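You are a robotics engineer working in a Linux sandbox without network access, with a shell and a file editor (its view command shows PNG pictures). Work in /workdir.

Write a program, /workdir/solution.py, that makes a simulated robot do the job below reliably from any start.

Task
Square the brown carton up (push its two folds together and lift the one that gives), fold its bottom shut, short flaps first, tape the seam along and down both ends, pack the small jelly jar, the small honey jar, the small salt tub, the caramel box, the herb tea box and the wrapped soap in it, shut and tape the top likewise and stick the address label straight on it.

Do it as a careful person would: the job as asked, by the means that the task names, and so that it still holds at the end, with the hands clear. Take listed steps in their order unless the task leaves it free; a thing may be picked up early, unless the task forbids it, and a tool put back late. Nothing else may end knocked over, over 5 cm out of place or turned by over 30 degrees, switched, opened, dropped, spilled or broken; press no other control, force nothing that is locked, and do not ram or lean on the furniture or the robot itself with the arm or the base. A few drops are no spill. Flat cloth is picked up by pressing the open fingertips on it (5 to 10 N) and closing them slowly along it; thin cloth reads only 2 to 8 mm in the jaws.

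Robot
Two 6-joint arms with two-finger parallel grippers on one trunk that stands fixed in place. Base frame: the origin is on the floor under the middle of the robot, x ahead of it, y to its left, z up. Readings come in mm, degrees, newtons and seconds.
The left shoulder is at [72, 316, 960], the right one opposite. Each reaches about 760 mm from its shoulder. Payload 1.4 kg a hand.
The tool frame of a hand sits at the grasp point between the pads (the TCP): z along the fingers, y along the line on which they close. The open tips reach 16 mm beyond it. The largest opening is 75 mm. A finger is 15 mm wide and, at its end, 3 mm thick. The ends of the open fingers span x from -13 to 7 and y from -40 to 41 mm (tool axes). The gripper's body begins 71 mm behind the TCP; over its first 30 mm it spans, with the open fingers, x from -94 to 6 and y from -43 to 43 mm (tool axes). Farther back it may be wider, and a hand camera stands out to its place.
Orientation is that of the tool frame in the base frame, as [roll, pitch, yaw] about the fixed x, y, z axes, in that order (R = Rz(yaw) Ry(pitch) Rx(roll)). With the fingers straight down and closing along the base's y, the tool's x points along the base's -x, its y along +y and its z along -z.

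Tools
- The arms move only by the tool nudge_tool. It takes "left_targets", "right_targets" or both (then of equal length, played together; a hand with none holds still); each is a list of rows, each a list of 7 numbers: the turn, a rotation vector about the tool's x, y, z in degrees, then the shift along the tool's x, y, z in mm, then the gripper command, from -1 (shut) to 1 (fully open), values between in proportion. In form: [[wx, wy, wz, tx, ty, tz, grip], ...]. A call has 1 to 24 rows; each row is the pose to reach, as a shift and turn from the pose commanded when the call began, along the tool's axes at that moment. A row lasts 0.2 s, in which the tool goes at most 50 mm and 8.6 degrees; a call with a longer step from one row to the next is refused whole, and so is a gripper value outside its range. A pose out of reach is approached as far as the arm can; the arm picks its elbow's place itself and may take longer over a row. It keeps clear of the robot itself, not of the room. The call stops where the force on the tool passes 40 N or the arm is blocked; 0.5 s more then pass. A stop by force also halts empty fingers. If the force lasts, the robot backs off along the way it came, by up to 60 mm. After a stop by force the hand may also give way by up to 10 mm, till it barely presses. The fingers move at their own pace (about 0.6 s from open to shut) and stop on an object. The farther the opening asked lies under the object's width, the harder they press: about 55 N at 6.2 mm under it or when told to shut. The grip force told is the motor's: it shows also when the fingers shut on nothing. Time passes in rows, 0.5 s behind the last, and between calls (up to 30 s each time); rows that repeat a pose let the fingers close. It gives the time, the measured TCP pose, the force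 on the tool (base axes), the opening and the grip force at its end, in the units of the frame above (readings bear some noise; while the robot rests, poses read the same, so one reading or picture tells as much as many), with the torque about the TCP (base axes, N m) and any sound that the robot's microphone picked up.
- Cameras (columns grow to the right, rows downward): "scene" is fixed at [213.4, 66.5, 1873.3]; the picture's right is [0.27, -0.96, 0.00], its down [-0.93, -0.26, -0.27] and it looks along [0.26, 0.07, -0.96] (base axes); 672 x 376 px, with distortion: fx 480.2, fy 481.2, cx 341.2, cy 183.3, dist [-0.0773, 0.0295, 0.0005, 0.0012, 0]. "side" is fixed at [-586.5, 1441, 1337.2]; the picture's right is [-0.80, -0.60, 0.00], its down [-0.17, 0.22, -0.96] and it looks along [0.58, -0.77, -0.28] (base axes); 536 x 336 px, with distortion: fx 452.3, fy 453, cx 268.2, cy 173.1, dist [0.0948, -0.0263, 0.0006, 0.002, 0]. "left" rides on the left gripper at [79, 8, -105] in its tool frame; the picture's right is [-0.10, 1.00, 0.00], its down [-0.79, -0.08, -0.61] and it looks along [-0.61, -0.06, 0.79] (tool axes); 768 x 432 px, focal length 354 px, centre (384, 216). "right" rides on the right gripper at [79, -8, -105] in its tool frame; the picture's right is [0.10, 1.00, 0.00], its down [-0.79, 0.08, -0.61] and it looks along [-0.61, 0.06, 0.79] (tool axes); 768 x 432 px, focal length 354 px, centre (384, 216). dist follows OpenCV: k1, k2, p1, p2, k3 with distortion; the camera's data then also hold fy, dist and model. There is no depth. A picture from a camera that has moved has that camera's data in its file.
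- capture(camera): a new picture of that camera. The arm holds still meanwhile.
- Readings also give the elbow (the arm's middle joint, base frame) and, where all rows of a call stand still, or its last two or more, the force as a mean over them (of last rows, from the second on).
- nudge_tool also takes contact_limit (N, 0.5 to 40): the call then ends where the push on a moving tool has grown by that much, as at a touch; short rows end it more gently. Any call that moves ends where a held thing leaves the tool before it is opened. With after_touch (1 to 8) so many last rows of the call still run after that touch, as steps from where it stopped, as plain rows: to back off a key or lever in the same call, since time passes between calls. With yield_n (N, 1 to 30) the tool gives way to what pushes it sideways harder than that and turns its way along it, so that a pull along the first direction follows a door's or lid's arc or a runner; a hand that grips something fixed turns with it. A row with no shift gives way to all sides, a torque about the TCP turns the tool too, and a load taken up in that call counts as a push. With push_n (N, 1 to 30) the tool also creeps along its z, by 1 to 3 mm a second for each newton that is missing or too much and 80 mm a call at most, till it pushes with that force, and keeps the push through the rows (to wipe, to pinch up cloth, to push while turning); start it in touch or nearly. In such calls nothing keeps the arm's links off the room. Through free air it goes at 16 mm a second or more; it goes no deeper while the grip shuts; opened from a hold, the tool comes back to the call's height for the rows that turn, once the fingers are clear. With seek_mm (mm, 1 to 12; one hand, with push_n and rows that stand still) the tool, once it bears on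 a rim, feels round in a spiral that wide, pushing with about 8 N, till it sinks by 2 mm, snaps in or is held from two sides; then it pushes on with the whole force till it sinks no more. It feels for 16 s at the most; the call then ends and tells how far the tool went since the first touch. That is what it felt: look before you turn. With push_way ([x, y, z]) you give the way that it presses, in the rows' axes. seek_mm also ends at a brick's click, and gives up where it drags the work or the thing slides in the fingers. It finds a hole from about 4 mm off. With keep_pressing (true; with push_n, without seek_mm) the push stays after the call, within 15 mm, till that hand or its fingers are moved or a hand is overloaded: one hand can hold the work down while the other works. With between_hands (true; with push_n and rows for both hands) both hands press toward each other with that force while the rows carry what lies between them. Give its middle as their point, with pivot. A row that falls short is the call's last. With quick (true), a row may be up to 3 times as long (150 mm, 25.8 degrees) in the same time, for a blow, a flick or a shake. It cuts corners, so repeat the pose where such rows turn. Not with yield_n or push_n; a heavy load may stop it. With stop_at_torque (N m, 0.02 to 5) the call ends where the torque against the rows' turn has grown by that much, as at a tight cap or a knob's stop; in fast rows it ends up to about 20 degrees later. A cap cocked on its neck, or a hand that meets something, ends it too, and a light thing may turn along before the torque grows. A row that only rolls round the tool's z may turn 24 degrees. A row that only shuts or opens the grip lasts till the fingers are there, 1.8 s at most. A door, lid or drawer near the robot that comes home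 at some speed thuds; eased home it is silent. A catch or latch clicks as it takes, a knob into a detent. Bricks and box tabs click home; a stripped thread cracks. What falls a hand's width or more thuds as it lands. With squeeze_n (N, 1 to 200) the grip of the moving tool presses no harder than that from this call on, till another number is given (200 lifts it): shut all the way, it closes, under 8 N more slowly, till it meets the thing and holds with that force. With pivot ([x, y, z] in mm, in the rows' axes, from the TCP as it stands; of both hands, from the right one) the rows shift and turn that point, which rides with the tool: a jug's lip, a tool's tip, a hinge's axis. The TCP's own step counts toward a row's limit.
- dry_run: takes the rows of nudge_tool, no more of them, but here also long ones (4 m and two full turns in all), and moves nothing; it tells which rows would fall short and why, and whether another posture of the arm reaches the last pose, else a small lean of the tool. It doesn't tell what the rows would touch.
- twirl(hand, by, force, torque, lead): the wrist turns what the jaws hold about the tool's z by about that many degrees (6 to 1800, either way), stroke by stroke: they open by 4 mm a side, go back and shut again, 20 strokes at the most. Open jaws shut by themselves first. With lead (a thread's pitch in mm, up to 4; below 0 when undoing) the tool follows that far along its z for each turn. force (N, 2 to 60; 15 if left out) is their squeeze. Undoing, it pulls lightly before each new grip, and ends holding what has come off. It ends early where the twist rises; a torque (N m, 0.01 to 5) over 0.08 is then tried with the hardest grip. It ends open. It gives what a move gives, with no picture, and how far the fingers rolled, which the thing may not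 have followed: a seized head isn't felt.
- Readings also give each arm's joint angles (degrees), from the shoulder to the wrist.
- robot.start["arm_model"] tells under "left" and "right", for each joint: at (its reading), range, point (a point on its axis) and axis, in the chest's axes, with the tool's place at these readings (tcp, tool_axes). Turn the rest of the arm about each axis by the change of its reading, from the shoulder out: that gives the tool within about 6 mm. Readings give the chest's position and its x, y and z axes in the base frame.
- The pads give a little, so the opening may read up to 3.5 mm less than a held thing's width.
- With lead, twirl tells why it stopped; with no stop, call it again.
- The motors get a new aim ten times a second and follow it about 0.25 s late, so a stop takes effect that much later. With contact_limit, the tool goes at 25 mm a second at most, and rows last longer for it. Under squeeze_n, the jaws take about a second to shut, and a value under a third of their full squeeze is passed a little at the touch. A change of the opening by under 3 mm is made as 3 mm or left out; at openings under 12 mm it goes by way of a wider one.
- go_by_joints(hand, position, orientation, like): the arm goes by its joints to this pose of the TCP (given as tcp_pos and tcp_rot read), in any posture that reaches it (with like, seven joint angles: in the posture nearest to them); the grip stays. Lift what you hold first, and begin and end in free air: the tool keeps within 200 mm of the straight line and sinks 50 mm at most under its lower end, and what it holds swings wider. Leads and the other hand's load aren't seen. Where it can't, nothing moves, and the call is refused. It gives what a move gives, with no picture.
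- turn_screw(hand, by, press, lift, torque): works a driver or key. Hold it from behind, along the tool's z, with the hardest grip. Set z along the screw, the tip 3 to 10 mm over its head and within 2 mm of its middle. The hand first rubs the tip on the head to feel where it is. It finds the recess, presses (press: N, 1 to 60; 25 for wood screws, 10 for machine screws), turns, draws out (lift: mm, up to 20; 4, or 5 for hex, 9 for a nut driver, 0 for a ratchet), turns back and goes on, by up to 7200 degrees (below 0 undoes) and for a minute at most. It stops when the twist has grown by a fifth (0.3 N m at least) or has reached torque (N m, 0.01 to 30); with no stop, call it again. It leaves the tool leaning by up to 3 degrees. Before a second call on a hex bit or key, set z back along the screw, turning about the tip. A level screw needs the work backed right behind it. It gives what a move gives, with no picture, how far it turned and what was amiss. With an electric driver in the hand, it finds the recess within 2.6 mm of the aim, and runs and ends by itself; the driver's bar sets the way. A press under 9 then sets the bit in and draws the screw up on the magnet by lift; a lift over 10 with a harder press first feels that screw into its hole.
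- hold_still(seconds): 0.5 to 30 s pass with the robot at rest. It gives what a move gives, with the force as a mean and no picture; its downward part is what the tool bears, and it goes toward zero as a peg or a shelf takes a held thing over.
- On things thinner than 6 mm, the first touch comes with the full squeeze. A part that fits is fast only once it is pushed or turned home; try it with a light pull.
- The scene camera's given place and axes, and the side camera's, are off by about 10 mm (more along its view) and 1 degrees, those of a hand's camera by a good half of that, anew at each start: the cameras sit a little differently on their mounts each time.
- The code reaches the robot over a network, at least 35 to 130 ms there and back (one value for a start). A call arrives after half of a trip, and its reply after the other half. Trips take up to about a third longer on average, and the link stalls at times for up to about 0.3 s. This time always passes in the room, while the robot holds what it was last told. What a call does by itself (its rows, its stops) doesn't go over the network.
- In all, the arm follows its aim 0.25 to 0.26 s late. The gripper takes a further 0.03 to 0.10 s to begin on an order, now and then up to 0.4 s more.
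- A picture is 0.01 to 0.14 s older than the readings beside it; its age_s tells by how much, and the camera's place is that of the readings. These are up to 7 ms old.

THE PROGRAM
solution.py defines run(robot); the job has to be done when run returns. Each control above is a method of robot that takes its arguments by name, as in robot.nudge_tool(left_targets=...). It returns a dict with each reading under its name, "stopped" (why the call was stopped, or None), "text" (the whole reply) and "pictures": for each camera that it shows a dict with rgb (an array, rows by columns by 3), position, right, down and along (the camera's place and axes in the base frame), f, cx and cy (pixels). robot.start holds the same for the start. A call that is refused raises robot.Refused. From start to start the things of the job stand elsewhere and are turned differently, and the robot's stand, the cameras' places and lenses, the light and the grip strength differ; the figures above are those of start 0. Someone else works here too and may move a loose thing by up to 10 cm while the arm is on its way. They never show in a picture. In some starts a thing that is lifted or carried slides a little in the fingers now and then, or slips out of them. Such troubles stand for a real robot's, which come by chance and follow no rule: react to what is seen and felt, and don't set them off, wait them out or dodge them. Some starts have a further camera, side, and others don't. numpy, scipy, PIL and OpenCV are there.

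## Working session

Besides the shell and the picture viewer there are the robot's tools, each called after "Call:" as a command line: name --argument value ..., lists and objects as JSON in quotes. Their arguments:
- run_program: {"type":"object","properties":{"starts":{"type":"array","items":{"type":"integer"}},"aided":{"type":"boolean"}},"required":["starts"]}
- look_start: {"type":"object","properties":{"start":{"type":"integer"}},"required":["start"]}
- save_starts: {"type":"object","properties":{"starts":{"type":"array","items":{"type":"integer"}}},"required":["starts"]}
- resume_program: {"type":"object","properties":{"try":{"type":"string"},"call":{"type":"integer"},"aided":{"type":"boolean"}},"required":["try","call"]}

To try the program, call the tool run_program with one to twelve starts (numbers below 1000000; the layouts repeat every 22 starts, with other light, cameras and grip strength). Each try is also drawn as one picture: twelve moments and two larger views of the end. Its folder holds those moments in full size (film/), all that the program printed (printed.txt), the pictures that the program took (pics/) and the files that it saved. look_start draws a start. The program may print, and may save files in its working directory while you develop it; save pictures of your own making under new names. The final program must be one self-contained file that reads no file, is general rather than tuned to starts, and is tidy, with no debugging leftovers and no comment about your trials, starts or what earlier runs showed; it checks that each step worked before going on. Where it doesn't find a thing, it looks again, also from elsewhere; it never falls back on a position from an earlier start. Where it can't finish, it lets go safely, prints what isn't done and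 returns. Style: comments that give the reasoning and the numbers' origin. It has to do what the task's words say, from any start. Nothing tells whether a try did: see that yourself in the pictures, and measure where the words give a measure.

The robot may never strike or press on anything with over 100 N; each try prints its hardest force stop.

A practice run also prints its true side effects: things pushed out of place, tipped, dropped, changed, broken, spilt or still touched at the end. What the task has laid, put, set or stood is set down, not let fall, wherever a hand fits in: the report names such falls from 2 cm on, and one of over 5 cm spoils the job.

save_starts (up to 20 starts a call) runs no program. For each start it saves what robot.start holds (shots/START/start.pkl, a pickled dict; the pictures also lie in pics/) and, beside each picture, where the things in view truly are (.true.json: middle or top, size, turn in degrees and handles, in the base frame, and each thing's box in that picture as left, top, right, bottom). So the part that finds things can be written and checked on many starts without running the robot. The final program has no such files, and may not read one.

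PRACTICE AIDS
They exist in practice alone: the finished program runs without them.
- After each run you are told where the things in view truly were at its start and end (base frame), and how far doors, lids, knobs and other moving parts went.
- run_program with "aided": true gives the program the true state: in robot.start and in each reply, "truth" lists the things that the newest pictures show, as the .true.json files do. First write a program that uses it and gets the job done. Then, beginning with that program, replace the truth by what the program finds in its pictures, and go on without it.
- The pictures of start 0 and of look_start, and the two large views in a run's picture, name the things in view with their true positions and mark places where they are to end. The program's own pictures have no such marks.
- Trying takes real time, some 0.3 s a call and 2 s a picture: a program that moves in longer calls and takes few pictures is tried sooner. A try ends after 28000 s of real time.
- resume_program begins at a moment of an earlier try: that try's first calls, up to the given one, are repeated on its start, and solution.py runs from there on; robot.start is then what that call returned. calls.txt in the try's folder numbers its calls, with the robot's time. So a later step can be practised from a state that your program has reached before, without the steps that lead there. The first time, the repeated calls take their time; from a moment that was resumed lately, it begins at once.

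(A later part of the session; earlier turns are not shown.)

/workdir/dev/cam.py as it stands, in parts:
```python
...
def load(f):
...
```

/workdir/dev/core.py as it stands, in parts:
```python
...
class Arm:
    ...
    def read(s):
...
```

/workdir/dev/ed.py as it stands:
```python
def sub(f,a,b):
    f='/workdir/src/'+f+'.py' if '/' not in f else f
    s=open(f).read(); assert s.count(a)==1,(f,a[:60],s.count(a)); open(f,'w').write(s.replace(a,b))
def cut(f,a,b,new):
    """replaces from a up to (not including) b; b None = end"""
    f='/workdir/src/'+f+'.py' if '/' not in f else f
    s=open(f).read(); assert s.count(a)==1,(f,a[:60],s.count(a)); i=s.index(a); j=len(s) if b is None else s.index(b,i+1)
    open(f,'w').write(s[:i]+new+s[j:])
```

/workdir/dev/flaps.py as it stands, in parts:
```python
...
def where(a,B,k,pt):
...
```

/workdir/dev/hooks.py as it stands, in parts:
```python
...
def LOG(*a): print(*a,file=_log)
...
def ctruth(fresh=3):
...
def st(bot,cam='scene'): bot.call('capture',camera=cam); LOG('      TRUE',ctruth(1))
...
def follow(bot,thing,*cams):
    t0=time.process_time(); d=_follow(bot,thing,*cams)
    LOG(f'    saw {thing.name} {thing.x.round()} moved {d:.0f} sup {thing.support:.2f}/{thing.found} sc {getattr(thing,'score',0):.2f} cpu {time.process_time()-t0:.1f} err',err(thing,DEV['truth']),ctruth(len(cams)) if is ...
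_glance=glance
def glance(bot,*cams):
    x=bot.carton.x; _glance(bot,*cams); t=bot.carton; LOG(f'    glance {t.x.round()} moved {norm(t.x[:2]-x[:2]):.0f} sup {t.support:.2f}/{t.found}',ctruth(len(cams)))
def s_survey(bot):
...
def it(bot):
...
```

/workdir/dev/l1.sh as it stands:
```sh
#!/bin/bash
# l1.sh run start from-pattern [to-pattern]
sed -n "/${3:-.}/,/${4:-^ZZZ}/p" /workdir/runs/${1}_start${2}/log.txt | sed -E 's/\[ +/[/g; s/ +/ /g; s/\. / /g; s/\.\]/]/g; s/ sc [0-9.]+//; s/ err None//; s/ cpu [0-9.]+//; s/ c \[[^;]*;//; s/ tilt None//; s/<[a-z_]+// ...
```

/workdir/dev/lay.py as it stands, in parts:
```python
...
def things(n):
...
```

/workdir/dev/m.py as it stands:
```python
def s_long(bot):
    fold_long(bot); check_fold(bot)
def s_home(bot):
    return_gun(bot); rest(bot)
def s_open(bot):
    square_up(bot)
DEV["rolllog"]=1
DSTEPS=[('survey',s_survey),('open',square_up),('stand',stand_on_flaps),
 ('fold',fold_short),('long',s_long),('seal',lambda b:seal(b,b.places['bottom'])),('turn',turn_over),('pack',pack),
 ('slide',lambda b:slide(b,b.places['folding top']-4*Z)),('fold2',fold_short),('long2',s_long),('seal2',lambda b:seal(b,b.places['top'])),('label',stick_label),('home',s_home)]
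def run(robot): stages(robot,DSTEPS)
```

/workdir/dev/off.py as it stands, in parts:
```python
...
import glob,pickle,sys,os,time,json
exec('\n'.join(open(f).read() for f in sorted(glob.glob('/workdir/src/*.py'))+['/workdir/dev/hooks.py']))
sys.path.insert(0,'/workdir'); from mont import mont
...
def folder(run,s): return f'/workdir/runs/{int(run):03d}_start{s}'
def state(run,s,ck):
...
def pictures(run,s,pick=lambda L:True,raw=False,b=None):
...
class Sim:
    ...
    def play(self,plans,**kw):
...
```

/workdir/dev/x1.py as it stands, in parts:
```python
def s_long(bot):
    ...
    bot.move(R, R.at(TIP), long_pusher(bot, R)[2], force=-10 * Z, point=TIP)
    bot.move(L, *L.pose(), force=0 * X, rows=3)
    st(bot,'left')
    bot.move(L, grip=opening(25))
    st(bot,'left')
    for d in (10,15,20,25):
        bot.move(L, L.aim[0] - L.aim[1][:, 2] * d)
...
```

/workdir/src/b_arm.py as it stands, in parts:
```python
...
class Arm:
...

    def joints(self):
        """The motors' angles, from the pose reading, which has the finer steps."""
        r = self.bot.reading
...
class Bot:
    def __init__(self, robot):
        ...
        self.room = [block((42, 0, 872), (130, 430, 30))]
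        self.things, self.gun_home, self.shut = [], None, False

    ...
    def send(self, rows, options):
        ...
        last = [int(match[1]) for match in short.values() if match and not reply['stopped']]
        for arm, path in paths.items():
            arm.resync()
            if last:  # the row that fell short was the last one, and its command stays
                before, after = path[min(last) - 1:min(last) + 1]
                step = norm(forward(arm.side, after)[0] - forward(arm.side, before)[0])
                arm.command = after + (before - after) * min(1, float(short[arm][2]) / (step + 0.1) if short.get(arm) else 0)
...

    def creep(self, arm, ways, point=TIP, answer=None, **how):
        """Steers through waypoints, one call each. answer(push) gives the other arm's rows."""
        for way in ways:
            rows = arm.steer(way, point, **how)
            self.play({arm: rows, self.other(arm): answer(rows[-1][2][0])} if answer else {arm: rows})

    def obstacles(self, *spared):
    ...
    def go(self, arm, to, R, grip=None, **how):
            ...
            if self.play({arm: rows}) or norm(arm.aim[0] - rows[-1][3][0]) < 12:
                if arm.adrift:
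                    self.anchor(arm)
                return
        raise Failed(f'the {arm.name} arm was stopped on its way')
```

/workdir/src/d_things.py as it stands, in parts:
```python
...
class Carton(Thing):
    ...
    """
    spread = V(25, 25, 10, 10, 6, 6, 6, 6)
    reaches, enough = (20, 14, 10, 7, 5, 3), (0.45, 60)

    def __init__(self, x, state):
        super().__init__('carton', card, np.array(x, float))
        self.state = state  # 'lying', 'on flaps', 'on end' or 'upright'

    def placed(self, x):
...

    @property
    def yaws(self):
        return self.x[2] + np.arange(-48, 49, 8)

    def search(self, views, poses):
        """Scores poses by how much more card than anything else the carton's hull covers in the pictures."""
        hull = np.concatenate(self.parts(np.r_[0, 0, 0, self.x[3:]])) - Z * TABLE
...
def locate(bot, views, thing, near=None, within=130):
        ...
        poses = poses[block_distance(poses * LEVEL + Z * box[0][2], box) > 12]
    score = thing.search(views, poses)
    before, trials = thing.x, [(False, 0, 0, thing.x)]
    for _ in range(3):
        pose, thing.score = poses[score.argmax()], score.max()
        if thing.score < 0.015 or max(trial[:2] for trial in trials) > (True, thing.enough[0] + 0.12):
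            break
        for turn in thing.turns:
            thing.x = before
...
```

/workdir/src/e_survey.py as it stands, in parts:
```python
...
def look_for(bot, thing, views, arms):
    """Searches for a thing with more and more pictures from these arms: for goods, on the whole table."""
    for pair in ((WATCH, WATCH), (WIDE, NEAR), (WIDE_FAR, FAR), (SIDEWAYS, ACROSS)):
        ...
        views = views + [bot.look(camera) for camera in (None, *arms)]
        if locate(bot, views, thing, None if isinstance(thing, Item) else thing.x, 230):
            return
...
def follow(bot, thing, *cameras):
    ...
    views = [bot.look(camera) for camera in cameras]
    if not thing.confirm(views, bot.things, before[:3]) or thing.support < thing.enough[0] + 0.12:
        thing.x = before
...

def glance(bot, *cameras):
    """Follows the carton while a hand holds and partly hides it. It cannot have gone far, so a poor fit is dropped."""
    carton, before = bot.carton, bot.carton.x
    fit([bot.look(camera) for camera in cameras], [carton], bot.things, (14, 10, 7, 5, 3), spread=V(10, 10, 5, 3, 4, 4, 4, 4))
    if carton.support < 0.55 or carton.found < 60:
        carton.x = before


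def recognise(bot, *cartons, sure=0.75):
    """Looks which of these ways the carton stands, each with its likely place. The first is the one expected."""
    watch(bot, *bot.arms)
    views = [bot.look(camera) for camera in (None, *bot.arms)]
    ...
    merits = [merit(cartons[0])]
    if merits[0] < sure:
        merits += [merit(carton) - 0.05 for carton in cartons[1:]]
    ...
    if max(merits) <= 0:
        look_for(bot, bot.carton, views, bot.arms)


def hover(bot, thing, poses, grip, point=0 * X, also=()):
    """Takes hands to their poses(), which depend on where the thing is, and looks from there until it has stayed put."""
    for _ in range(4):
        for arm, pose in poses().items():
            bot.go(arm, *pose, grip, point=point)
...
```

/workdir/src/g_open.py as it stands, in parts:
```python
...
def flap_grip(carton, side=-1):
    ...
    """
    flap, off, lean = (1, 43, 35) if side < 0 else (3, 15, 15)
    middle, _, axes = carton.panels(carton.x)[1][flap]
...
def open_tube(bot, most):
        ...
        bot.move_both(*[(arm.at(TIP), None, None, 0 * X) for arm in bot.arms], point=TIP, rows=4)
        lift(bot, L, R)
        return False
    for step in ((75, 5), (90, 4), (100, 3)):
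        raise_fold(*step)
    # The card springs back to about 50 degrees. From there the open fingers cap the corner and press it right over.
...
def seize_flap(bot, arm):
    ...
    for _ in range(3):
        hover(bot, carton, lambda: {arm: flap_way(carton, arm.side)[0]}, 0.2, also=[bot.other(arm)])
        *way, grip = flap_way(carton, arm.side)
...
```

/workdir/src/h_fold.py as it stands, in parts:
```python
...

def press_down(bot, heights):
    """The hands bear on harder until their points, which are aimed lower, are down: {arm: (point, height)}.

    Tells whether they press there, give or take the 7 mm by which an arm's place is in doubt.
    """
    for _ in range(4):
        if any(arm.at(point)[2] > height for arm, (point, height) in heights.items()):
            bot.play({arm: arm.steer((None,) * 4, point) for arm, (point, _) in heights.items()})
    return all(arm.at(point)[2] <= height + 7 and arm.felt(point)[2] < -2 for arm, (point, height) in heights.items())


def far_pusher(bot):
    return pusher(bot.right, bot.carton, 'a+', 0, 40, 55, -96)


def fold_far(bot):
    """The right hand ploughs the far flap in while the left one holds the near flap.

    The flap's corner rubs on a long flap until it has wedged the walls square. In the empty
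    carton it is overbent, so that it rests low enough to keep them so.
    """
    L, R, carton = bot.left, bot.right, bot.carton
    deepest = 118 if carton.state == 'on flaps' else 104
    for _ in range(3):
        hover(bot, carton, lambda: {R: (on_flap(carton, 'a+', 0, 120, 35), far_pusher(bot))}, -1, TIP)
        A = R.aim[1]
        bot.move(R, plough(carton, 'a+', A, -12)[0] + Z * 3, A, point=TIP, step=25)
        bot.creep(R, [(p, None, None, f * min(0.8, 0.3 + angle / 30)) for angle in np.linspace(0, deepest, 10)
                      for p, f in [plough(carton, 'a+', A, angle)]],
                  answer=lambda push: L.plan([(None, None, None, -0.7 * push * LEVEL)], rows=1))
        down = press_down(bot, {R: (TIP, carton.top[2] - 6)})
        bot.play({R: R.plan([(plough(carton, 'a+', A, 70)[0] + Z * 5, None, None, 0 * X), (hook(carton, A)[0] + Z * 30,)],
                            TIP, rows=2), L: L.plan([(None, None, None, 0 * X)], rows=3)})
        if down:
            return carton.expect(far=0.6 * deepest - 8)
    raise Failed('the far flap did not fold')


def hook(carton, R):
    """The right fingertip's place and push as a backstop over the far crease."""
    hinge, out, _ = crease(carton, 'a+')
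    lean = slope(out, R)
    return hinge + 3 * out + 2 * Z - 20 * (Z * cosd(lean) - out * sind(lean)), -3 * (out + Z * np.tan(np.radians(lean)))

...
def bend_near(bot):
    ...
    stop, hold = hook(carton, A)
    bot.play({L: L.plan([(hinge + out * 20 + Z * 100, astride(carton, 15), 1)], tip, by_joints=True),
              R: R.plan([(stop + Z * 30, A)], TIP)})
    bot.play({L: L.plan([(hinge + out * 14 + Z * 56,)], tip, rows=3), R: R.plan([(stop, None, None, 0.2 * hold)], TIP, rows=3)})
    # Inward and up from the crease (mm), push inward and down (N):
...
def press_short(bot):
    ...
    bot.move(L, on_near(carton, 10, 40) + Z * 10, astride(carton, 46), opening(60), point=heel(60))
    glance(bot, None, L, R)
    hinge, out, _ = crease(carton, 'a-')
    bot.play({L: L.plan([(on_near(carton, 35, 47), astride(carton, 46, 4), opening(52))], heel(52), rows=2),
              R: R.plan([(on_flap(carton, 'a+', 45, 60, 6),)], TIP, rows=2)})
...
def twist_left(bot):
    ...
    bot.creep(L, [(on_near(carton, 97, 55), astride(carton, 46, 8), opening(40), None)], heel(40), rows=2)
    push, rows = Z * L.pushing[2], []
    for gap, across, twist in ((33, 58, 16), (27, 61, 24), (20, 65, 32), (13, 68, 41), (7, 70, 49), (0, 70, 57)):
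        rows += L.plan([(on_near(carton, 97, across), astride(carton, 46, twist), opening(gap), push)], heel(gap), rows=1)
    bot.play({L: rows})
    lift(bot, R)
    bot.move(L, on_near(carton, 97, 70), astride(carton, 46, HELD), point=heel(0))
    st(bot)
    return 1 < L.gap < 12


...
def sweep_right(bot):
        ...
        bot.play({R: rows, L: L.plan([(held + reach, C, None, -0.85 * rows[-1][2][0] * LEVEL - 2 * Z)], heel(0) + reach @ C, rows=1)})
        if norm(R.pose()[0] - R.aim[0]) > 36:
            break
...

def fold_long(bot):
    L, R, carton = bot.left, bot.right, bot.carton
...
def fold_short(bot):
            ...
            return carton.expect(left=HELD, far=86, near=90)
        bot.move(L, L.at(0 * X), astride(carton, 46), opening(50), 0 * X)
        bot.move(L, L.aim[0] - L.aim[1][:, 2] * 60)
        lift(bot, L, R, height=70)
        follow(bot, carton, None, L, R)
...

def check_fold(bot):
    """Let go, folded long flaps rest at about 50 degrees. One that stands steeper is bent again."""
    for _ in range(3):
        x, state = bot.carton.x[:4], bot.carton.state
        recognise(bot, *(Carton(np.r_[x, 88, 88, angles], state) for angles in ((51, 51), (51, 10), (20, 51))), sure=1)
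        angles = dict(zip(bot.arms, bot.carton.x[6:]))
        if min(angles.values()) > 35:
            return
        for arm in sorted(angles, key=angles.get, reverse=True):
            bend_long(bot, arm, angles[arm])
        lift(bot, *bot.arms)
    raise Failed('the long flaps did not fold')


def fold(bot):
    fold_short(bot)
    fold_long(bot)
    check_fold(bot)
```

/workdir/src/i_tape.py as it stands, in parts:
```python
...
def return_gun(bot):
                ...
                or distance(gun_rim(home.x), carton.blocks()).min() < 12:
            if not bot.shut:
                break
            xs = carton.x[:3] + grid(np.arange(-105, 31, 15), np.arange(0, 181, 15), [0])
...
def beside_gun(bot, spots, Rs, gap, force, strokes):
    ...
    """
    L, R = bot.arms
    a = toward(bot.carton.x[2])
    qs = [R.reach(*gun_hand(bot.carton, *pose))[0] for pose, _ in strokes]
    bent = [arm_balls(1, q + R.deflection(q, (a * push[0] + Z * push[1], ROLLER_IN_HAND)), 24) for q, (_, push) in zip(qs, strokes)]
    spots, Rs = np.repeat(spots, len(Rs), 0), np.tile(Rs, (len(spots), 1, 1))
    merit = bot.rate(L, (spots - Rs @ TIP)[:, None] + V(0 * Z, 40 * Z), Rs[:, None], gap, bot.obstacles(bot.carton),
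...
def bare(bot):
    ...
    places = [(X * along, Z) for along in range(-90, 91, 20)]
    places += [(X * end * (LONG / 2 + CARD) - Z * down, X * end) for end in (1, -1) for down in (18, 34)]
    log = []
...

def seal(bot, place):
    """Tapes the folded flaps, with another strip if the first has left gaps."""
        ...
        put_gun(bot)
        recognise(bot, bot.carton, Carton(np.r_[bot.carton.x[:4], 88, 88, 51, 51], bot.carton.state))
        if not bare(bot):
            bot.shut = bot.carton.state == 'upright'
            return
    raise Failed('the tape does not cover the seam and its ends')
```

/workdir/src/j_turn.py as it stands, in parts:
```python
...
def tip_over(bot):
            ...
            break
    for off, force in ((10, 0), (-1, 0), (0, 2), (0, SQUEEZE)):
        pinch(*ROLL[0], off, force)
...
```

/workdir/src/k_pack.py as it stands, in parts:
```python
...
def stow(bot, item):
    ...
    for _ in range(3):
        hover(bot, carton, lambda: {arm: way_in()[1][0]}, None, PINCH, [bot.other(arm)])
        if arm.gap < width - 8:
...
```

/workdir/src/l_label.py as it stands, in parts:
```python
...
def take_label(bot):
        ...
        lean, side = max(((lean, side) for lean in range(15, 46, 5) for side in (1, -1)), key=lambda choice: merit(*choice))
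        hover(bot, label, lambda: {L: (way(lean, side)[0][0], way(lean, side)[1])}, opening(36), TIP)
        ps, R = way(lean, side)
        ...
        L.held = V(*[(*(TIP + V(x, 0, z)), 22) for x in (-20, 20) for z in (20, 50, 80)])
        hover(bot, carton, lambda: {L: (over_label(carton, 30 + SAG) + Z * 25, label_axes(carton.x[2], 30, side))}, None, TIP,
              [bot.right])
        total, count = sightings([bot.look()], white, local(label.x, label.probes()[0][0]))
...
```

```bash
cd /workdir; cat > /tmp/e1.py <<'E'
exec(open('/workdir/dev/ed.py').read())
# --- arms
sub('b_arm','''        for arm, path in paths.items():
            arm.resync()
            if last:  # the row that fell short was the last one, and its command stays
                before, after = path[min(last) - 1:min(last) + 1]
''','''        for arm in self.arms if reply['stopped'] else paths:  # a stop also ends the resting arm's push
            arm.resync()
            if last:  # the row that fell short was the last one, and its command stays
                before, after = paths[arm][min(last) - 1:min(last) + 1]
''')
sub('b_arm','''                if arm.adrift:
                    self.anchor(arm)
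                return
''','''                if arm.adrift or (abs(arm.joints() - arm.goal) > 3 * STICTION).any():
                    self.anchor(arm)
                return
''')
sub('b_arm','''    def creep(self, arm, ways, point=TIP, answer=None, **how):
        """Steers through waypoints, one call each. answer(push) gives the other arm's rows."""
        for way in ways:
            rows = arm.steer(way, point, **how)
            self.play({arm: rows, self.other(arm): answer(rows[-1][2][0])} if answer else {arm: rows})
''','''    def creep(self, arm, ways, point=TIP, answer=None, jam=np.inf, **how):
        """Steers through waypoints, one call each, unless it lags by `jam` mm. answer(push) gives the other arm's rows."""
        for way in ways:
            rows = arm.steer(way, point, **how)
            self.play({arm: rows, self.other(arm): answer(rows[-1][2][0])} if answer else {arm: rows})
            if arm.behind > jam:
                return False
        return True
''')
sub('b_arm','''    def joints(self):
''','''    @property
    def behind(self):
        return norm(self.pose()[0] - self.aim[0])

    def joints(self):
''')
# --- things
sub('d_things','''    spread = V(25, 25, 10, 10, 6, 6, 6, 6)
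    reaches, enough = (20, 14, 10, 7, 5, 3), (0.45, 60)

    def __init__(self, x, state):
        super().__init__('carton', card, np.array(x, float))
        self.state = state  # 'lying', 'on flaps', 'on end' or 'upright'
''','''    reaches, enough = (20, 14, 10, 7, 5, 3), (0.55, 60)

    def __init__(self, x, state, taped=False):
        super().__init__('carton', card, np.array(x, float))
        self.state = state  # 'lying', 'on flaps', 'on end' or 'upright'
        self.taped = taped  # whether the flaps at work are

    @property
    def spread(self):
        """Tape fixes the flaps, and with them the walls' angle."""
        return V(25, 25, 10, 0.1 if self.taped or self.state in ('on end', 'upright') else 10, *[0.1 if self.taped else 6] * 4)
''')
sub('d_things','''    score = thing.search(views, poses)
    before,''','''    score = thing.search(views, poses) if len(poses) else np.zeros(1)
    before,''')
sub('d_things','''        pose, thing.score = poses[score.argmax()], score.max()
        if thing.score < 0.015 or max(trial[:2] for trial in trials) > (True, thing.enough[0] + 0.12):
            break
''','''        if score.max() < 0.015 or max(trial[:2] for trial in trials) > (True, thing.enough[0] + 0.12):
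            break
        pose = poses[score.argmax()]
''')
# --- survey
sub('e_survey','''    if not thing.confirm(views, bot.things, before[:3]) or thing.support < thing.enough[0] + 0.12:''',
'''    if not thing.confirm(views, bot.things, before[:3]) or thing.support < 0.57:''')
cut('e_survey','def glance','def recognise','''def glance(bot, *cameras):
    """Follows the carton while a hand partly hides it. A poor fit is dropped. Tells whether it is about where it was."""
    carton, before = bot.carton, bot.carton.x
    fit([bot.look(camera) for camera in cameras], [carton], bot.things, (14, 10, 7, 5, 3),
        spread=np.minimum(carton.spread, V(10, 10, 5, 3, 4, 4, 4, 4)))
    if carton.support < 0.55 or carton.found < 60:
        carton.x = before
    return carton.support > 0.33


''')
cut('e_survey','def hover',None,'''def hover(bot, thing, poses, also=(), within=20):
    """Takes hands to their poses(), which depend on where the thing is, and looks from there until it has stayed put.

    poses() gives {arm: (place, tool axes, grip, the point of the tool)}.
    """
    settled = False
    for _ in range(5):
        for arm, (*pose, point) in poses().items():
            bot.go(arm, *pose, point=point)
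        before = thing.x
        if settled or follow(bot, thing, None, *poses(), *also) < within:
            return
        settled = norm(thing.x[:2] - before[:2]) < 10  # it is there, but only to be made out from farther off
    raise Failed(f'the {thing.name} does not stay in its place')
''')
sub('g_open','''{arm: flap_way(carton, arm.side)[0]}, 0.2, also=[bot.other(arm)])''','''{arm: (*flap_way(carton, arm.side)[0], 0.2, 0 * X)}, [bot.other(arm)])''')
sub('g_open','(3, 15, 15)','(3, 15, 20)')
sub('k_pack','''{arm: way_in()[1][0]}, None, PINCH, [bot.other(arm)])''','''{arm: (*way_in()[1][0], None, PINCH)}, [bot.other(arm)])''')
sub('l_label','''way(lean, side)[1])}, opening(36), TIP)''','''way(lean, side)[1], opening(36), TIP)})''')
sub('l_label','''label_axes(carton.x[2], 30, side))}, None, TIP,
''','''label_axes(carton.x[2], 30, side), None, TIP)},
''')
cut('j_turn','''    for _ in range(4):
        for (arm, way)''','''    for off, force in''','''    hover(bot, carton, lambda: {arm: (*way[:3], point) for (arm, way), point in zip(ways(*ROLL[0], 24).items(), (TIP, PAD))}, within=15)
''')
# --- folding
cut('h_fold','def press_down','def far_pusher','''def press_down(bot, heights):
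    """The hands bear on harder until their points, which are aimed lower, are down: {arm: (point, height)}.

    Tells whether they are, give or take the 7 mm by which an arm's place is in doubt, and the first one has card under it.
    """
    for _ in range(4):
        if any(arm.at(point)[2] > height for arm, (point, height) in heights.items()):
            bot.play({arm: arm.steer((None,) * 4, point) for arm, (point, _) in heights.items()})
    first = next(iter(heights))
    return first.felt(heights[first][0])[2] < -2 and all(arm.at(point)[2] <= height + 7 for arm, (point, height) in heights.items())


''')
cut('h_fold','def fold_far','def hook','''def fold_far(bot):
    """The right hand ploughs the far flap in while the left one holds the near flap.

    The flap's corner would jam on a long flap unless the walls are square, so the finger takes the far wall along
    sideways till they are. In the empty carton the flap is overbent, so that it rests low enough to keep them so.
    """
    L, R, carton = bot.left, bot.right, bot.carton
    deepest = 118 if carton.state == 'on flaps' else 104
    for _ in range(4):
        hover(bot, carton, lambda: {R: (on_flap(carton, 'a+', 0, 120, 35), far_pusher(bot), -1, TIP)})
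        A, (x, y, az, skew), ways = R.aim[1], carton.x[:4], []
        bot.move(R, plough(carton, 'a+', A, -12)[0] + Z * 3, A, point=TIP, step=25)
        for angle in np.linspace(0, deepest, 10):
            turn = (skew - 90) * min(1, angle / 50)  # of the long walls, about the near wall
            carton.x[:4] = *(V(x, y, 0) + (toward(az + turn) - toward(az)) * LONG / 2)[:2], az + turn, skew - turn
            place, push = plough(carton, 'a+', A, angle)
            ways.append((place, None, None, push * min(0.8, 0.3 + angle / 30)))
        down = bot.creep(R, ways, jam=28, answer=lambda push: L.plan([(None, None, None, -0.7 * push * LEVEL)], rows=1)) \\
            and press_down(bot, {R: (TIP, carton.top[2] - 6)})
        # Straight up first: a finger that has slipped over the flap's edge would hook it.
        bot.play({R: R.plan([(R.at(TIP) * LEVEL + Z * (carton.top[2] + height), None, None, 0 * X) for height in (30, 75)]
                            + [(hook(carton, A)[0] + Z * 60,)], TIP, rows=2), L: L.plan([(None, None, None, 0 * X)], rows=3)})
        if down:
            return carton.expect(far=0.6 * deepest - 8)
    raise Failed('the far flap did not fold')


''')
cut('h_fold','''    push, rows = Z * L.pushing[2], []''','''    st(bot)
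    return 1 < L.gap''','''    push, rows = Z * L.pushing[2], []
    # Toward the near flap's edge the heel rises and stops pushing, or it would wedge between that edge and the wall.
    for gap, across, twist, rise in ((33, 58, 16, 0), (27, 61, 24, 0), (20, 65, 32, 0), (13, 67, 41, 3), (7, 68, 49, 7), (0, 68, 57, 8)):
        way = on_near(carton, 97, across) + Z * rise, astride(carton, 46, twist), opening(gap), push * max(0, 1 - rise / 6)
        rows += L.plan([way], heel(gap), rows=1)
    bot.play({L: rows})
    lift(bot, R)
    bot.move(L, on_near(carton, 97, 68) + Z * 8, astride(carton, 46, HELD), point=heel(0))
''')
sub('h_fold',"if norm(R.pose()[0] - R.aim[0]) > 36:","if R.behind > 36:")
cut('h_fold','''    bot.move(L, *L.pose(), force=0 * X, rows=3)
    bot.move(L, grip=opening(25))''','''    lift(bot, L, R)


def astray''','''    bot.move(L, *L.pose(), force=0 * X, rows=3)
    draw_off(bot, 25)
    glance(bot, None, L)
    bend_long(bot, L, 28)
''')
sub('h_fold','''def fold_long(bot):''','''def draw_off(bot, gap):
    """Opens the left hand on its long flap and draws it off bit by bit, so that a caught fingertip can work free."""
    L = bot.left
    bot.move(L, grip=opening(gap), force=0 * X)
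    for length in (10, 15, 20, 25):
        bot.move(L, L.aim[0] - L.aim[1][:, 2] * length)


def fold_long(bot):''')
sub('h_fold','''    glance(bot, None, L, R)
    for _ in range(3):
        bend_near(bot)''','''    if not glance(bot, None, L, R):
        follow(bot, carton, None, L, R)
    for _ in range(3):
        bend_near(bot)''')
sub('h_fold','''        bot.move(L, L.at(0 * X), astride(carton, 46), opening(50), 0 * X)
        bot.move(L, L.aim[0] - L.aim[1][:, 2] * 60)
''','''        bot.move(L, L.at(0 * X), astride(carton, 46), opening(50), 0 * X)
        draw_off(bot, 50)
''')
sub('h_fold','''    bot.play({L: L.plan([(hinge + out * 20 + Z * 100, astride(carton, 15), 1)], tip, by_joints=True),
              R: R.plan([(stop + Z * 30, A)], TIP)})
''','''    bot.go(R, stop + Z * 45, A, -1, point=TIP)
    bot.go(L, hinge + out * 20 + Z * 100, astride(carton, 15), 1, point=tip)
''')
# --- taping
sub('i_tape','''        recognise(bot, bot.carton, Carton(np.r_[bot.carton.x[:4], 88, 88, 51, 51], bot.carton.state))
        if not bare(bot):
            bot.shut = bot.carton.state == 'upright'
            return
''','''        x, state = bot.carton.x, bot.carton.state
        recognise(bot, Carton(np.r_[x[:3], [90] * 5], state, taped=True), Carton(np.r_[x[:4], 88, 88, 51, 51], state))
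        if bot.carton.taped and not bare(bot):
            return
''')
sub('i_tape','''            if not bot.shut:
''','''            if not (carton.state == 'upright' and carton.taped):
''')
sub('b_arm',"self.things, self.gun_home, self.shut = [], None, False","self.things, self.gun_home = [], None")
cut('i_tape','''    places += [(X * end''','''def seal''','''    places += [(X * end * (LONG / 2 + CARD) - Z * 32, X * end) for end in (1, -1)]
    log = []
    for place, normal in places:
        points, contrasts = carton.top + (place + grid([0], np.arange(-60, 61, 4), [0])) @ turn.T, []
        for view in views:
            values, seen = view.sample(view.map(warmth), points)
            if (seen[:19].all() or seen[12:].all()) and unit(view.eye - points[15]) @ turn @ normal > 0.15:
                contrasts.append((np.median(values[12:19]) - np.percentile(values[seen], 20)) / FULL)
        count += max(contrasts, default=1) < 0.05
        log.append(int(100 * max(contrasts, default=-1)))
    LOG('   tape', *log)
    return count


''')
sub('dev/hooks.py','''x=bot.carton.x; _glance(bot,*cams); t=bot.carton;''','''x=bot.carton.x; ok=_glance(bot,*cams); t=bot.carton;''')
sub('dev/hooks.py','''sup {t.support:.2f}/{t.found}',ctruth(len(cams)))''','''sup {t.support:.2f}/{t.found}',ctruth(len(cams))); return ok''')
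sub('dev/hooks.py',''' sc {getattr(thing,'score',0):.2f}''','')
E
python3 /tmp/e1.py; grep -n "\.score\|\.shut\|\.spread" src/*.py | cut -c1-140; grep -h "^   tape" runs/102*/log.txt; sed -n 175,262p src/d_things.py
```

```text
src/b_arm.py:25:        self.usual, self.spread = USUAL_ERROR.copy(), ERROR_SPREAD.copy()
src/c_see.py:219:    sigma = np.concatenate([arm.spread if arm else SCENE_SPREAD for arm in cameras]
src/c_see.py:220:                           + [t.spread if spread is None else spread for t in things] + [SHAKE] * len(views))
src/c_see.py:297:            arm.spread[CAM_SHIFT] = 0.7
src/d_things.py:298:        return self.score > 0.3
src/e_survey.py:54:        return signs @ (total - count / 2) - norm((error - arm.usual) / arm.spread) ** 2
src/e_survey.py:57:        arm.error[:] = max([arm.error, *arm.error + scale * arm.spread * random.normal(size=(50, len(arm.error)))], key=m
src/e_survey.py:129:        spread=np.minimum(carton.spread, V(10, 10, 5, 3, 4, 4, 4, 4)))
   tape 23 22 22 23 22 21 20 20 20 22 26 26 0 26
   tape 22 22 21 21 22 20 20 20 21 22 26 25 28 26
   tape 23 22 21 21 21 21 22 21 22 22 24 24 23 23
   tape 24 23 23 23 22 21 21 20 21 21 25 26 27 27
   tape 21 20 20 20 20 20 18 16 14 11 25 25 23 21
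   tape 0 0 0 0 0 2 1 0 0 2 0 0 0 0
   tape 0 0 0 1 0 2 1 0 0 1 0 0 0 0
   tape 0 0 0 1 0 1 1 0 0 1 0 0 0 0
   tape 0 15 22 22 22 22 22 22 22 23 21 22 26 25
   tape 22 22 22 21 21 22 23 22 22 22 21 22 24 24
   tape 0 0 0 0 1 1 4 1 1 2 0 0 0 1
   tape 0 0 0 1 5 0 0 1 1 2 0 0 0 1
   tape 0 1 1 0 2 4 0 0 0 3 0 0 0 0


def rim(half_length, half_width, z):
    u, w = np.linspace(-half_length, half_length, 9), np.linspace(-half_width, half_width, 7)
    return np.r_[grid(u, w[[0, -1]], [z]), grid(u[[0, -1]], w, [z])]


def local(x, points):
    """Points given in a thing's own axes (heights over the table), in the base frame."""
    return V(x[0], x[1], TABLE) + np.asarray(points, float) @ rot(Z, x[2]).T


# Length, width and height, whether it is round, the colour of its top and that of its sides.
GOODS = {'herb tea box': (V(50, 50, 64), False, leaf, leaf), 'jelly jar': (V(52, 52, 62), True, gold, red),
         'salt tub': (V(50, 50, 60), True, brown, blue), 'caramel box': (V(52, 40, 60), False, vivid, orange),
         'honey jar': (V(52, 52, 62), True, gold, amber), 'soap': (V(54, 42, 34), False, white, None)}


class Item(Thing):
    def __init__(self, name):
        self.size, self.round, self.top, self.side = GOODS[name]
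        super().__init__(name, vivid if self.side else white)
        self.weight, self.holder = 1.5 if self.round else 0.7, None
        self.turns = (0,) if self.round else range(0, 90 if self.size[0] == self.size[1] else 180, 30)

    def solid(self, x):
        length, width, height = self.size
        if self.round:
            return local(x, np.r_[ring(width / 2, 0, 20), ring(width / 2, height - 12, 20), ring(24, height, 20)])
        return local(x, grid((-length / 2, length / 2), (-width / 2, width / 2), (0, height)))

    def parts(self, x):
        # The soap's sides are as grey as the table: only its top stands out.
        return [self.solid(x) if self.side else self.solid(x)[1::2]]

    def bulk(self):
        return [self.solid(self.x)]

    def blocks(self):
        return [block(self.p + Z * self.size[2] / 2, self.size / 2, rot(Z, self.x[2]))]

    def probes(self):
        height = self.size[2]
        return [(ring(13, height, 6), self.top, 1), (ring(50, height), self.top, 0), (ring(60, 0), grey, 1)] \
            + [(ring(20, 12), self.side, 1)] * bool(self.side)


class Gun(Thing):
    """x: the middle of the handle and the heading from there toward the roller. It lies on its side."""
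    AXIS = 29.0  # the height of its middle plane
    yaws = np.arange(0, 360, 8)

    def __init__(self, x=None):
        super().__init__('tape gun', vivid, x)

    def parts(self, x):
        handle = np.r_[grid((-55, 69), (-12, 12), (17, 43)), grid((-55, 69), (-8, 8), (13, 47))]
        return [local(x, handle), local(x, np.r_[ring(53.5, 4, 24), ring(53.5, 55, 24)] + V(132, 25, 0))]

    def bulk(self):
        return self.parts(self.x) + [local(self.x, grid((190, 247), (-46, 0), (4, 54)))]

    def blocks(self):
        return [block(local(self.x, middle), half, rot(Z, self.x[2])) for middle, half in
                (((10, 0, 29), (66, 12, 17)), ((133, 20, 29), (54, 59, 29)), ((215, -23, 29), (33, 24, 29)))]

    def probes(self):
        return [(grid((-45, 0, 45), [0], [38]), red, 1), (ring(22, 54, 6) + V(133, 25, 0), red, 1),
                (np.r_[grid((-45, 0, 45), (-30, 30), [38]), ring(47, 54) + V(133, 25, 0)], red, 0)]


class Label(Thing):
    """x: the label's middle on its feeder, and the heading from its free end to its far end."""
    yaws = np.arange(-60, 61, 8)

    def __init__(self, height=75.0):
        super().__init__('label', white)
        self.height = height

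    def parts(self, x):
        return [local(x, grid((-57, 57), (-38, 38), [self.height]))]

    def bulk(self):
        return [corners(b) for b in self.blocks()]

    def blocks(self):
        return [block(local(self.x, (26, 0, 37.5)), (59, 60, 37.5), rot(Z, self.x[2])),
                block(local(self.x, (-40, 0, 74)), (17, 38, 1), rot(Z, self.x[2]))]
```

```bash
cd /workdir; cat > /tmp/e2.py <<'E'
exec(open('/workdir/dev/ed.py').read())
sub('d_things','''        if score.max() < 0.015 or max(trial[:2] for trial in trials) > (True, thing.enough[0] + 0.12):
            break
        pose = poses[score.argmax()]
''','''        thing.score = score.max()
        if thing.score < 0.015 or max(trial[:2] for trial in trials) > (True, thing.enough[0] + 0.12):
            break
        pose = poses[score.argmax()]
''')
sub('i_tape','''        if bot.carton.taped and not bare(bot):
            return
''','''        if not bare(bot):
            bot.carton.x[3:], bot.carton.taped = 90, True
            return
''')
E
python3 /tmp/e2.py; for s in 4 8 3 7; do echo == $s; dev/l1.sh 102 $s "CKPT long" "CKPT seal" | tail -n +2 | grep -A3 -B1 "recognise" | head -8;  dev/l1.sh 102 $s "CKPT seal" | grep -m1 "saw carton"; done
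```

```text
== 4
 anchored [-0.7 -1.6 1.8 0.5 -0.2 -0.2] 310
 recognise on flaps [0.79, 0.66, 0.74] [387 -55 23 87 87 85 67 50]
CKPT seal call 256 t 310
 saw carton [438 -31 25 87 86 83 75 52] moved 31 sup 0.71/317 cin [433, -34, 891] yaw 25.0; bb=3 fb=47 lb=89 ft=6 lt=-1 bw=92 lw=88
== 8
#245 go | r [309 -234 987] e[2 -1 0] f[-0.2 0.3 0.3] g75
 recognise on flaps [0.8, 0.72, 0.78] [454 -81 -18 88 91 86 51 57]
CKPT seal call 248 t 327
 saw carton [474 -45 -30 90 94 85 42 57] moved 17 sup 0.74/334 cin [471, -43, 891] yaw -31.0; bb=3 fb=50 lb=88 rb=86 ft=1 lt=1 lw=89 rw=89
== 3
#220 go | r [305 -232 989] e[-1 1 2] f[-0.1 0.2 -0.5] g75
 recognise on flaps [0.87, 0.76, 0.73] [486 -30 -28 87 83 83 52 58]
CKPT seal call 223 t 290
 saw carton [485 -43 -34 87 82 80 52 58] moved 5 sup 0.86/353 bb=48 fb=53 lb=89 rb=89 ft=2 lw=88 rw=88
== 7
#229 go | r [305 -234 987] e[-2 -1 0] f[-0.1 0.3 -0.1] g75
 recognise on flaps [0.9, 0.76, 0.74] [477 -18 -22 88 89 87 52 61]
CKPT seal call 232 t 296
 saw carton [474 -42 -36 88 91 87 50 60] moved 8 sup 0.84/316 cin [470, -42, 891] yaw -35.0; bb=48 fb=53 lb=89 rb=89 ft=1 lt=1 lw=88
```

```bash
cd /workdir; export OMP_NUM_THREADS=1; cat dev/rec.py; cat > /tmp/t2.py <<'E'
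exec(open('/workdir/dev/off.py').read())
def scan(c,views,i):
    out=[]
    for angle in range(-30,91,10):
        x=c.x.copy(); x[i]=angle; s=[]
        for view in views:
            gain=(view.map(card)/FULL-0.5)*(view.hidden==0)
            mask=np.zeros(gain.shape,np.uint8)
            for part in c.parts(x):
                px,d=view.project(part)
                if d.min()>20: fill(mask,px)
            s.append(gain[mask>0].sum()*(norm(c.top-view.eye)/view.K[0,0])**2)
        out.append(s)
    out=np.array(out); return (out-out[8]).sum(1)/100
for s in (4,8,3,7,10,11,0,2,6,12):
    d=folder(102,s)
    if not os.path.exists(d+'/ck_seal.pkl'): continue
    n=pickle.load(open(d+'/ck_seal.key','rb'))[0]
    b=state(102,s,'seal'); c=b.carton
    b,views,T=pictures(102,s,lambda L:n-3<L['n']<=n,b=b)
    print(s,[v.L['cam'] for v in views],c.x.round(),[round(t['now']) for k,t in T.items() if 'now' in t and 'bottom' in k])
    for i in (6,7): print('   ',scan(c,views,i).round().astype(int))
E
python3 /tmp/t2.py
```

```text
"""tests locate on the pictures of recognise calls"""
exec(open('/workdir/dev/off.py').read())
import re
rng=np.random.default_rng(1)
for d in sorted(glob.glob('/workdir/runs/%s_*'%sys.argv[1])):
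    run,s=int(d.split('/')[-1][:3]),d.split('start')[-1]
    if len(sys.argv)>2 and s not in sys.argv[2:]: continue
    n=0; ck=None
    for l in open(d+'/log.txt'):
        m=re.match(r'#(\d+)',l)
        if m: n=int(m[1])
        if l.startswith('CKPT'): ck=l.split()[1]
        m=re.match(r' *recognise (\w+(?: \w+)?) (\[.*?\]) \[(.*)\]',l)
        if m:
            x=V(*map(float,m[3].split())); b=state(run,s,ck); b,views,T=pictures(run,s,lambda L:n<L['n']<=n+3,b=b)
            for t,(_,_,_,tx) in zip(b.things,views[0].L['things']): t.x=tx
            c=Carton(x+np.r_[rng.uniform(-70,70,2),rng.uniform(-25,25),np.zeros(5)],m[1]); b.things[0]=b.carton=c
            t0=time.process_time(); ok=locate(b,views,c,c.x)
            print(s,n,m[1],m[2],ok,round(c.support,2),round(c.score,2),(c.x-x).round(),round(time.process_time()-t0,1))
4 ['scene', 'left', 'right'] [387. -55.  23.  87.  87.  85.  67.  50.] [89, 47, 3, 84]
    [-19   1  10  15  17  13   8   4   0  -3  -5  -6  -7]
    [-61 -52 -40 -25  -8  -2  -1  -2   0  -5 -12 -14 -15]
8 ['scene', 'left', 'right'] [454. -81. -18.  88.  91.  86.  51.  57.] [50, 88, 86, 3]
    [-26  -9  10  30  37  31  22  11   0 -12 -20 -23 -26]
    [-55 -44 -31 -17  -8  -9  -5  -2   0  -2  -5  -6  -7]
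3 ['scene', 'left', 'right'] [486. -30. -28.  87.  83.  83.  52.  58.] [53, 89, 48, 89]
    [-106 -103  -97  -83  -64  -42  -23  -13    0    2   -2   -3   -3]
    [-16 -13  -8  -4  -3   0   4   4   0  -2  -4  -5  -5]
7 ['scene', 'left', 'right'] [477. -18. -22.  88.  89.  87.  52.  61.] [53, 89, 48]
    [-88 -78 -64 -45 -32 -25 -16  -8   0  -9 -16 -18 -19]
    [-48 -34 -21  -7  -3  -1   1   0   0  -1  -4  -5  -6]
10 ['scene', 'left', 'right'] [499. -38. -33.  88.  88.  84.  52.  58.] [53, 89, 89, 48]
    [-70 -61 -47 -36 -31 -21 -12  -4   0  -1  -5  -6  -8]
    [-40 -27 -16  -7   0   0   1   1   0  -3  -6  -9 -11]
11 ['scene', 'left', 'right'] [475. -40. -33.  88.  88.  86.  53.  58.] [53, 89, 89, 48]
    [-94 -88 -77 -61 -41 -27 -19 -10   0   0  -8 -10 -11]
    [-28 -19 -16 -12 -10  -7  -3   0   0  -2  -3  -4  -3]
0 ['scene', 'left', 'right'] [466. -41. -29.  87.  90.  87.  50.  58.] [53, 89, 88, 48]
    [-89 -79 -62 -42 -29 -24 -16  -7   0  -1  -6  -9 -10]
    [-61 -45 -30 -15 -12  -8  -4  -2   0   1  -1  -3  -4]
2 ['scene', 'left', 'right'] [512. -93. -24.  87.  86.  88.  52.  58.] [53, 89, 48, 88]
    [-101  -91  -77  -58  -39  -19  -13   -7    0    1   -3   -6   -7]
    [-26 -23 -18 -13  -9  -5  -2   0   0  -3  -4  -4  -4]
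```

```bash
cd /workdir; export OMP_NUM_THREADS=1; cat > /tmp/e3.py <<'E'
exec(open('/workdir/dev/ed.py').read())
sub('d_things','''    @property
    def top(self):
        """The middle of the face''','''    def cover(self, views, flap, angle):
        """How much more card than anything else its outline would hold with one flap at this angle, in square cm."""
        total, parts = 0, self.parts(np.where(np.arange(8) == 4 + FLAPS.index(flap), angle, self.x))
        for view in views:
            mask = np.zeros(view.hidden.shape, np.uint8)
            for pixels, depth in map(view.project, parts):
                if depth.min() > 20:
                    fill(mask, pixels)
            gains = view.map(card)[(mask > 0) & (view.hidden == 0)] / FULL - 0.5
            total += gains.sum() * (norm(self.top - view.eye) / view.K[0, 0] / 10) ** 2
        return total

    @property
    def top(self):
        """The middle of the face''')
cut('h_fold','def check_fold','def fold(','''def check_fold(bot):
    """Let go, folded long flaps rest at about 50 degrees. One that still stands shows in the outline, and is bent again."""
    carton = bot.carton
    for _ in range(3):
        carton.expect(far=88, near=88, left=50, right=55)
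        views = recognise(bot, carton)
        gains = {key: carton.cover(views, key, 8) - carton.cover(views, key, 70 if key[0] == 'a' else 52) for key in FLAPS}
        LOG('   standing', np.round(list(gains.values())))
        angles = {bot.right: 50 * (gains['n-'] < 6), bot.left: 50 * (gains['n+'] < 6)}
        if all(angles.values()):
            return
        carton.expect(left=angles[bot.left], right=angles[bot.right])
        for arm in sorted(angles, key=angles.get, reverse=True):  # the hand on the folded flap holds the carton
            bend_long(bot, arm, angles[arm])
        lift(bot, *bot.arms)
    raise Failed('the long flaps did not fold')


''')
sub('h_fold','''    bend_long(bot, L, 28)
''','''    bend_long(bot, L, 28)
''')
sub('e_survey','''def recognise(bot, *cartons, sure=0.75):
    """Looks which of these ways the carton stands, each with its likely place. The first is the one expected."""''','''def recognise(bot, *cartons):
    """Looks which of these ways the carton stands, each with its likely place, the expected one first. Gives the pictures."""''')
sub('e_survey',"if merits[0] < sure:","if merits[0] < 0.75:")
sub('e_survey','''        look_for(bot, bot.carton, views, bot.arms)
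''','''        look_for(bot, bot.carton, views, bot.arms)
    return views
''')
sub('e_survey',"None if isinstance(thing, Item) else thing.x, 230)","None if isinstance(thing, (Item, Gun)) else thing.x, 230)")
sub('e_survey',"for goods, on the whole table","for what is carried, on the whole table")
sub('i_tape','''    L, R = bot.arms
    plans = {R: R.plan(''','''    L, R = bot.arms
    if R.gap < 15:
        R.load = R.held = None
        raise Failed('the tape gun slipped out')
    plans = {R: R.plan(''')
E
python3 /tmp/e3.py; sed -n '/^def fold_long/,/^def astray/p' src/h_fold.py; python3 build.py dev/m.py; cat dev/dr.py | head -30
```

```text
def fold_long(bot):
    L, R, carton = bot.left, bot.right, bot.carton
    if not any(sweep_right(bot) for _ in range(3)):
        raise Failed('the right long flap did not fold')
    carton.expect(right=92, left=30)
    bot.move(R, R.at(TIP), long_pusher(bot, R)[2], force=-10 * Z, point=TIP)
    bot.move(L, *L.pose(), force=0 * X, rows=3)
    draw_off(bot, 25)
    glance(bot, None, L)
    bend_long(bot, L, 28)
    lift(bot, L, R)


def astray(carton, place):
3037 lines
exec(open('/workdir/dev/off.py').read())
for s in map(int,sys.argv[2:]):
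    b=state(sys.argv[1],s,'room' if sys.argv[1]=='94' else 'open'); b.gun_home=None; b.room[0]=blank().room[0]
    for i in b.items: i.holder=None
    def at(k): 
        def f(b): b.carton.x[:3]=b.places[k]
        return f
    dry(b,square_up,stand_on_flaps,fold,at('bottom'),lambda b:seal(b,b.places['bottom']),turn_over,pack,shut_top,at('top'),lambda b:seal(b,b.places['top']),return_gun)
    print(s,b.flat_place,*b.places.values())
```

```bash
cd /workdir; export OMP_NUM_THREADS=1; sed -n 40,80p dev/off.py; timeout 500 python3 dev/dr.py 102 11 2>&1 | tail -15 | cut -c1-200
```

```text
        for a in s.b.arms:
            p,R,_=forward(a.side,a.goal); r[a.name+'_tcp_pos']=p; r[a.name+'_tcp_rot']=Rotation.from_matrix(R).as_euler('xyz',degrees=True)
            g=(a.grip+1)*37.5; r[a.name+'_finger_gap']=g if g>1 else s.width(a)
        return r
    def width(s,a):
        p,R=a.aim
        if a.held is not None and len(a.held)==1: return s.w
        if a.side==1 and (a.held is not None or norm(s.b.gun.p-p)<70): return 23
        for t in s.b.items:
            if norm(t.p+Z*45-p)<35: s.w=width_in(t,R)-1; return s.w
        return 3 if DEV.get('flap',1) else 0
    def nudge_tool(s,**k): s.b.heard+='rip'; s.t+=.5+.2*len(k.get('left_targets') or k['right_targets']); return s.reading()
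    def go_by_joints(s,**k): return s.reading()
    def hold_still(s,seconds): s.t+=seconds; return s.reading()
def dry(b,*fs,verbose=0):
    global follow,st,gt,LOG,glance,recognise,it,lt,bare
    glance=it=lt=lambda *a:None; bare=lambda b:0
    def recognise(bot,c,*o,**k): watch(bot,*bot.arms); bot.things[0]=bot.carton=c; c.x[3]=91
    b.robot=Sim(b); b.reading=b.robot.reading(); st=gt=lambda *a:None
    def follow(bot,t,*c):
        return 0
    out=[]; mins={}
    def play(self,plans,**kw):
        n=max(map(len,plans.values())); Q={a:np.array([r[0] for r in pl+pl[-1:]*(n-len(pl))]) for a,pl in plans.items()}
        for a,pl in plans.items():
            q=Q[a]; M=np.minimum(q-Q_LO,Q_HI-q); M[:,2]=np.minimum(M[:,2],q[:,2]-FORE_BEND-20); m=M.min(); j=M.min(0).argmin()+1
            mid,rad=a.balls(q,(pl[-1][1]+1)*37.5); o=self.other(a); om,orad=o.balls(Q.get(o,o.goal[None]))
            D={'table':mid[...,2]-TABLE,'mount':block_distance(mid,self.room[0]),'fence':block_distance(mid,self.room[1]),'arm':(norm(mid[:,:,None]-om[:,None])-orad).min(-1)}
            for t in self.things:
                if t is self.carton and not DEV.get('carton') or t is self.gun and norm(t.p-a.aim[0])<190 or isinstance(t,Item) and norm(t.p-a.aim[0])<170 and abs(a.aim[1][2,1])<.05 and (a.grip>-1 or a.held is not None): continue
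                D[t.name[:5]]=distance(mid,t.blocks())
            c=(99,'')
            for k,d in D.items():
                d=d-rad; d[:,FINGER_ENDS]=99
                if k=='table' and a.held is not None: d[:,HAND_BALLS:HAND_BALLS+len(a.held)]=99
                c=min(c,(d.min(),f'{k}{d.min(0).argmin()}'))
            who=_who(); k=who.split('<')[-1] if who.startswith(('go<','lift<')) else who.split('<')[0]; k=k+a.name[0].upper()
            e=mins.get(k,((99,0),(99,''))); mins[k]=min(e[0],(m,j)),min(e[1],c)
            if who.startswith('drag'): DEV['dragged']=1
        return _p(self,plans,**kw)
    Bot.play=play; LOG=print if verbose else (lambda *a:None); DEV['dragged']=0
Traceback (most recent call last):
  File "/workdir/dev/dr.py", line 8, in <module>
    dry(b,square_up,stand_on_flaps,fold,at('bottom'),lambda b:seal(b,b.places['bottom']),turn_over,pack,shut_top,at('top'),lambda b:seal(b,b.places['top']),return_gun)
    ~~~^^^^^^^^^^^^^^^^^^^^^^^^^^^^^^^^^^^^^^^^^^^^^^^^^^^^^^^^^^^^^^^^^^^^^^^^^^^^^^^^^^^^^^^^^^^^^^^^^^^^^^^^^^^^^^^^^^^^^^^^^^^^^^^^^^^^^^^^^^^^^^^^^^^^^^^^^^^^^^^^
  File "<string>", line 82, in dry
  File "<string>", line 2166, in fold
  File "<string>", line 2151, in check_fold
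  File "<string>", line 995, in cover
TypeError: 'NoneType' object is not iterable
```

```bash
cd /workdir; export OMP_NUM_THREADS=1; python3 - <<'E'
exec(open('/workdir/dev/ed.py').read())
sub('dev/off.py',"glance=it=lt=lambda *a:None;","glance=it=lt=lambda *a:True;")
sub('dev/off.py',"bot.things[0]=bot.carton=c; c.x[3]=91","bot.things[0]=bot.carton=c; c.x[3]=91; return []")
E
timeout 500 python3 dev/dr.py 102 11 2>&1 | tail -15 | cut -c1-400
```

```text
t714 standR:J4=-0  let_goR:J4=2 
11 [480. -65. -98.] [480. -45. -32.] [460. -45. -32.] [500. -55. -32.] [500. -55. -32.] [460.  -5. -36.]
```

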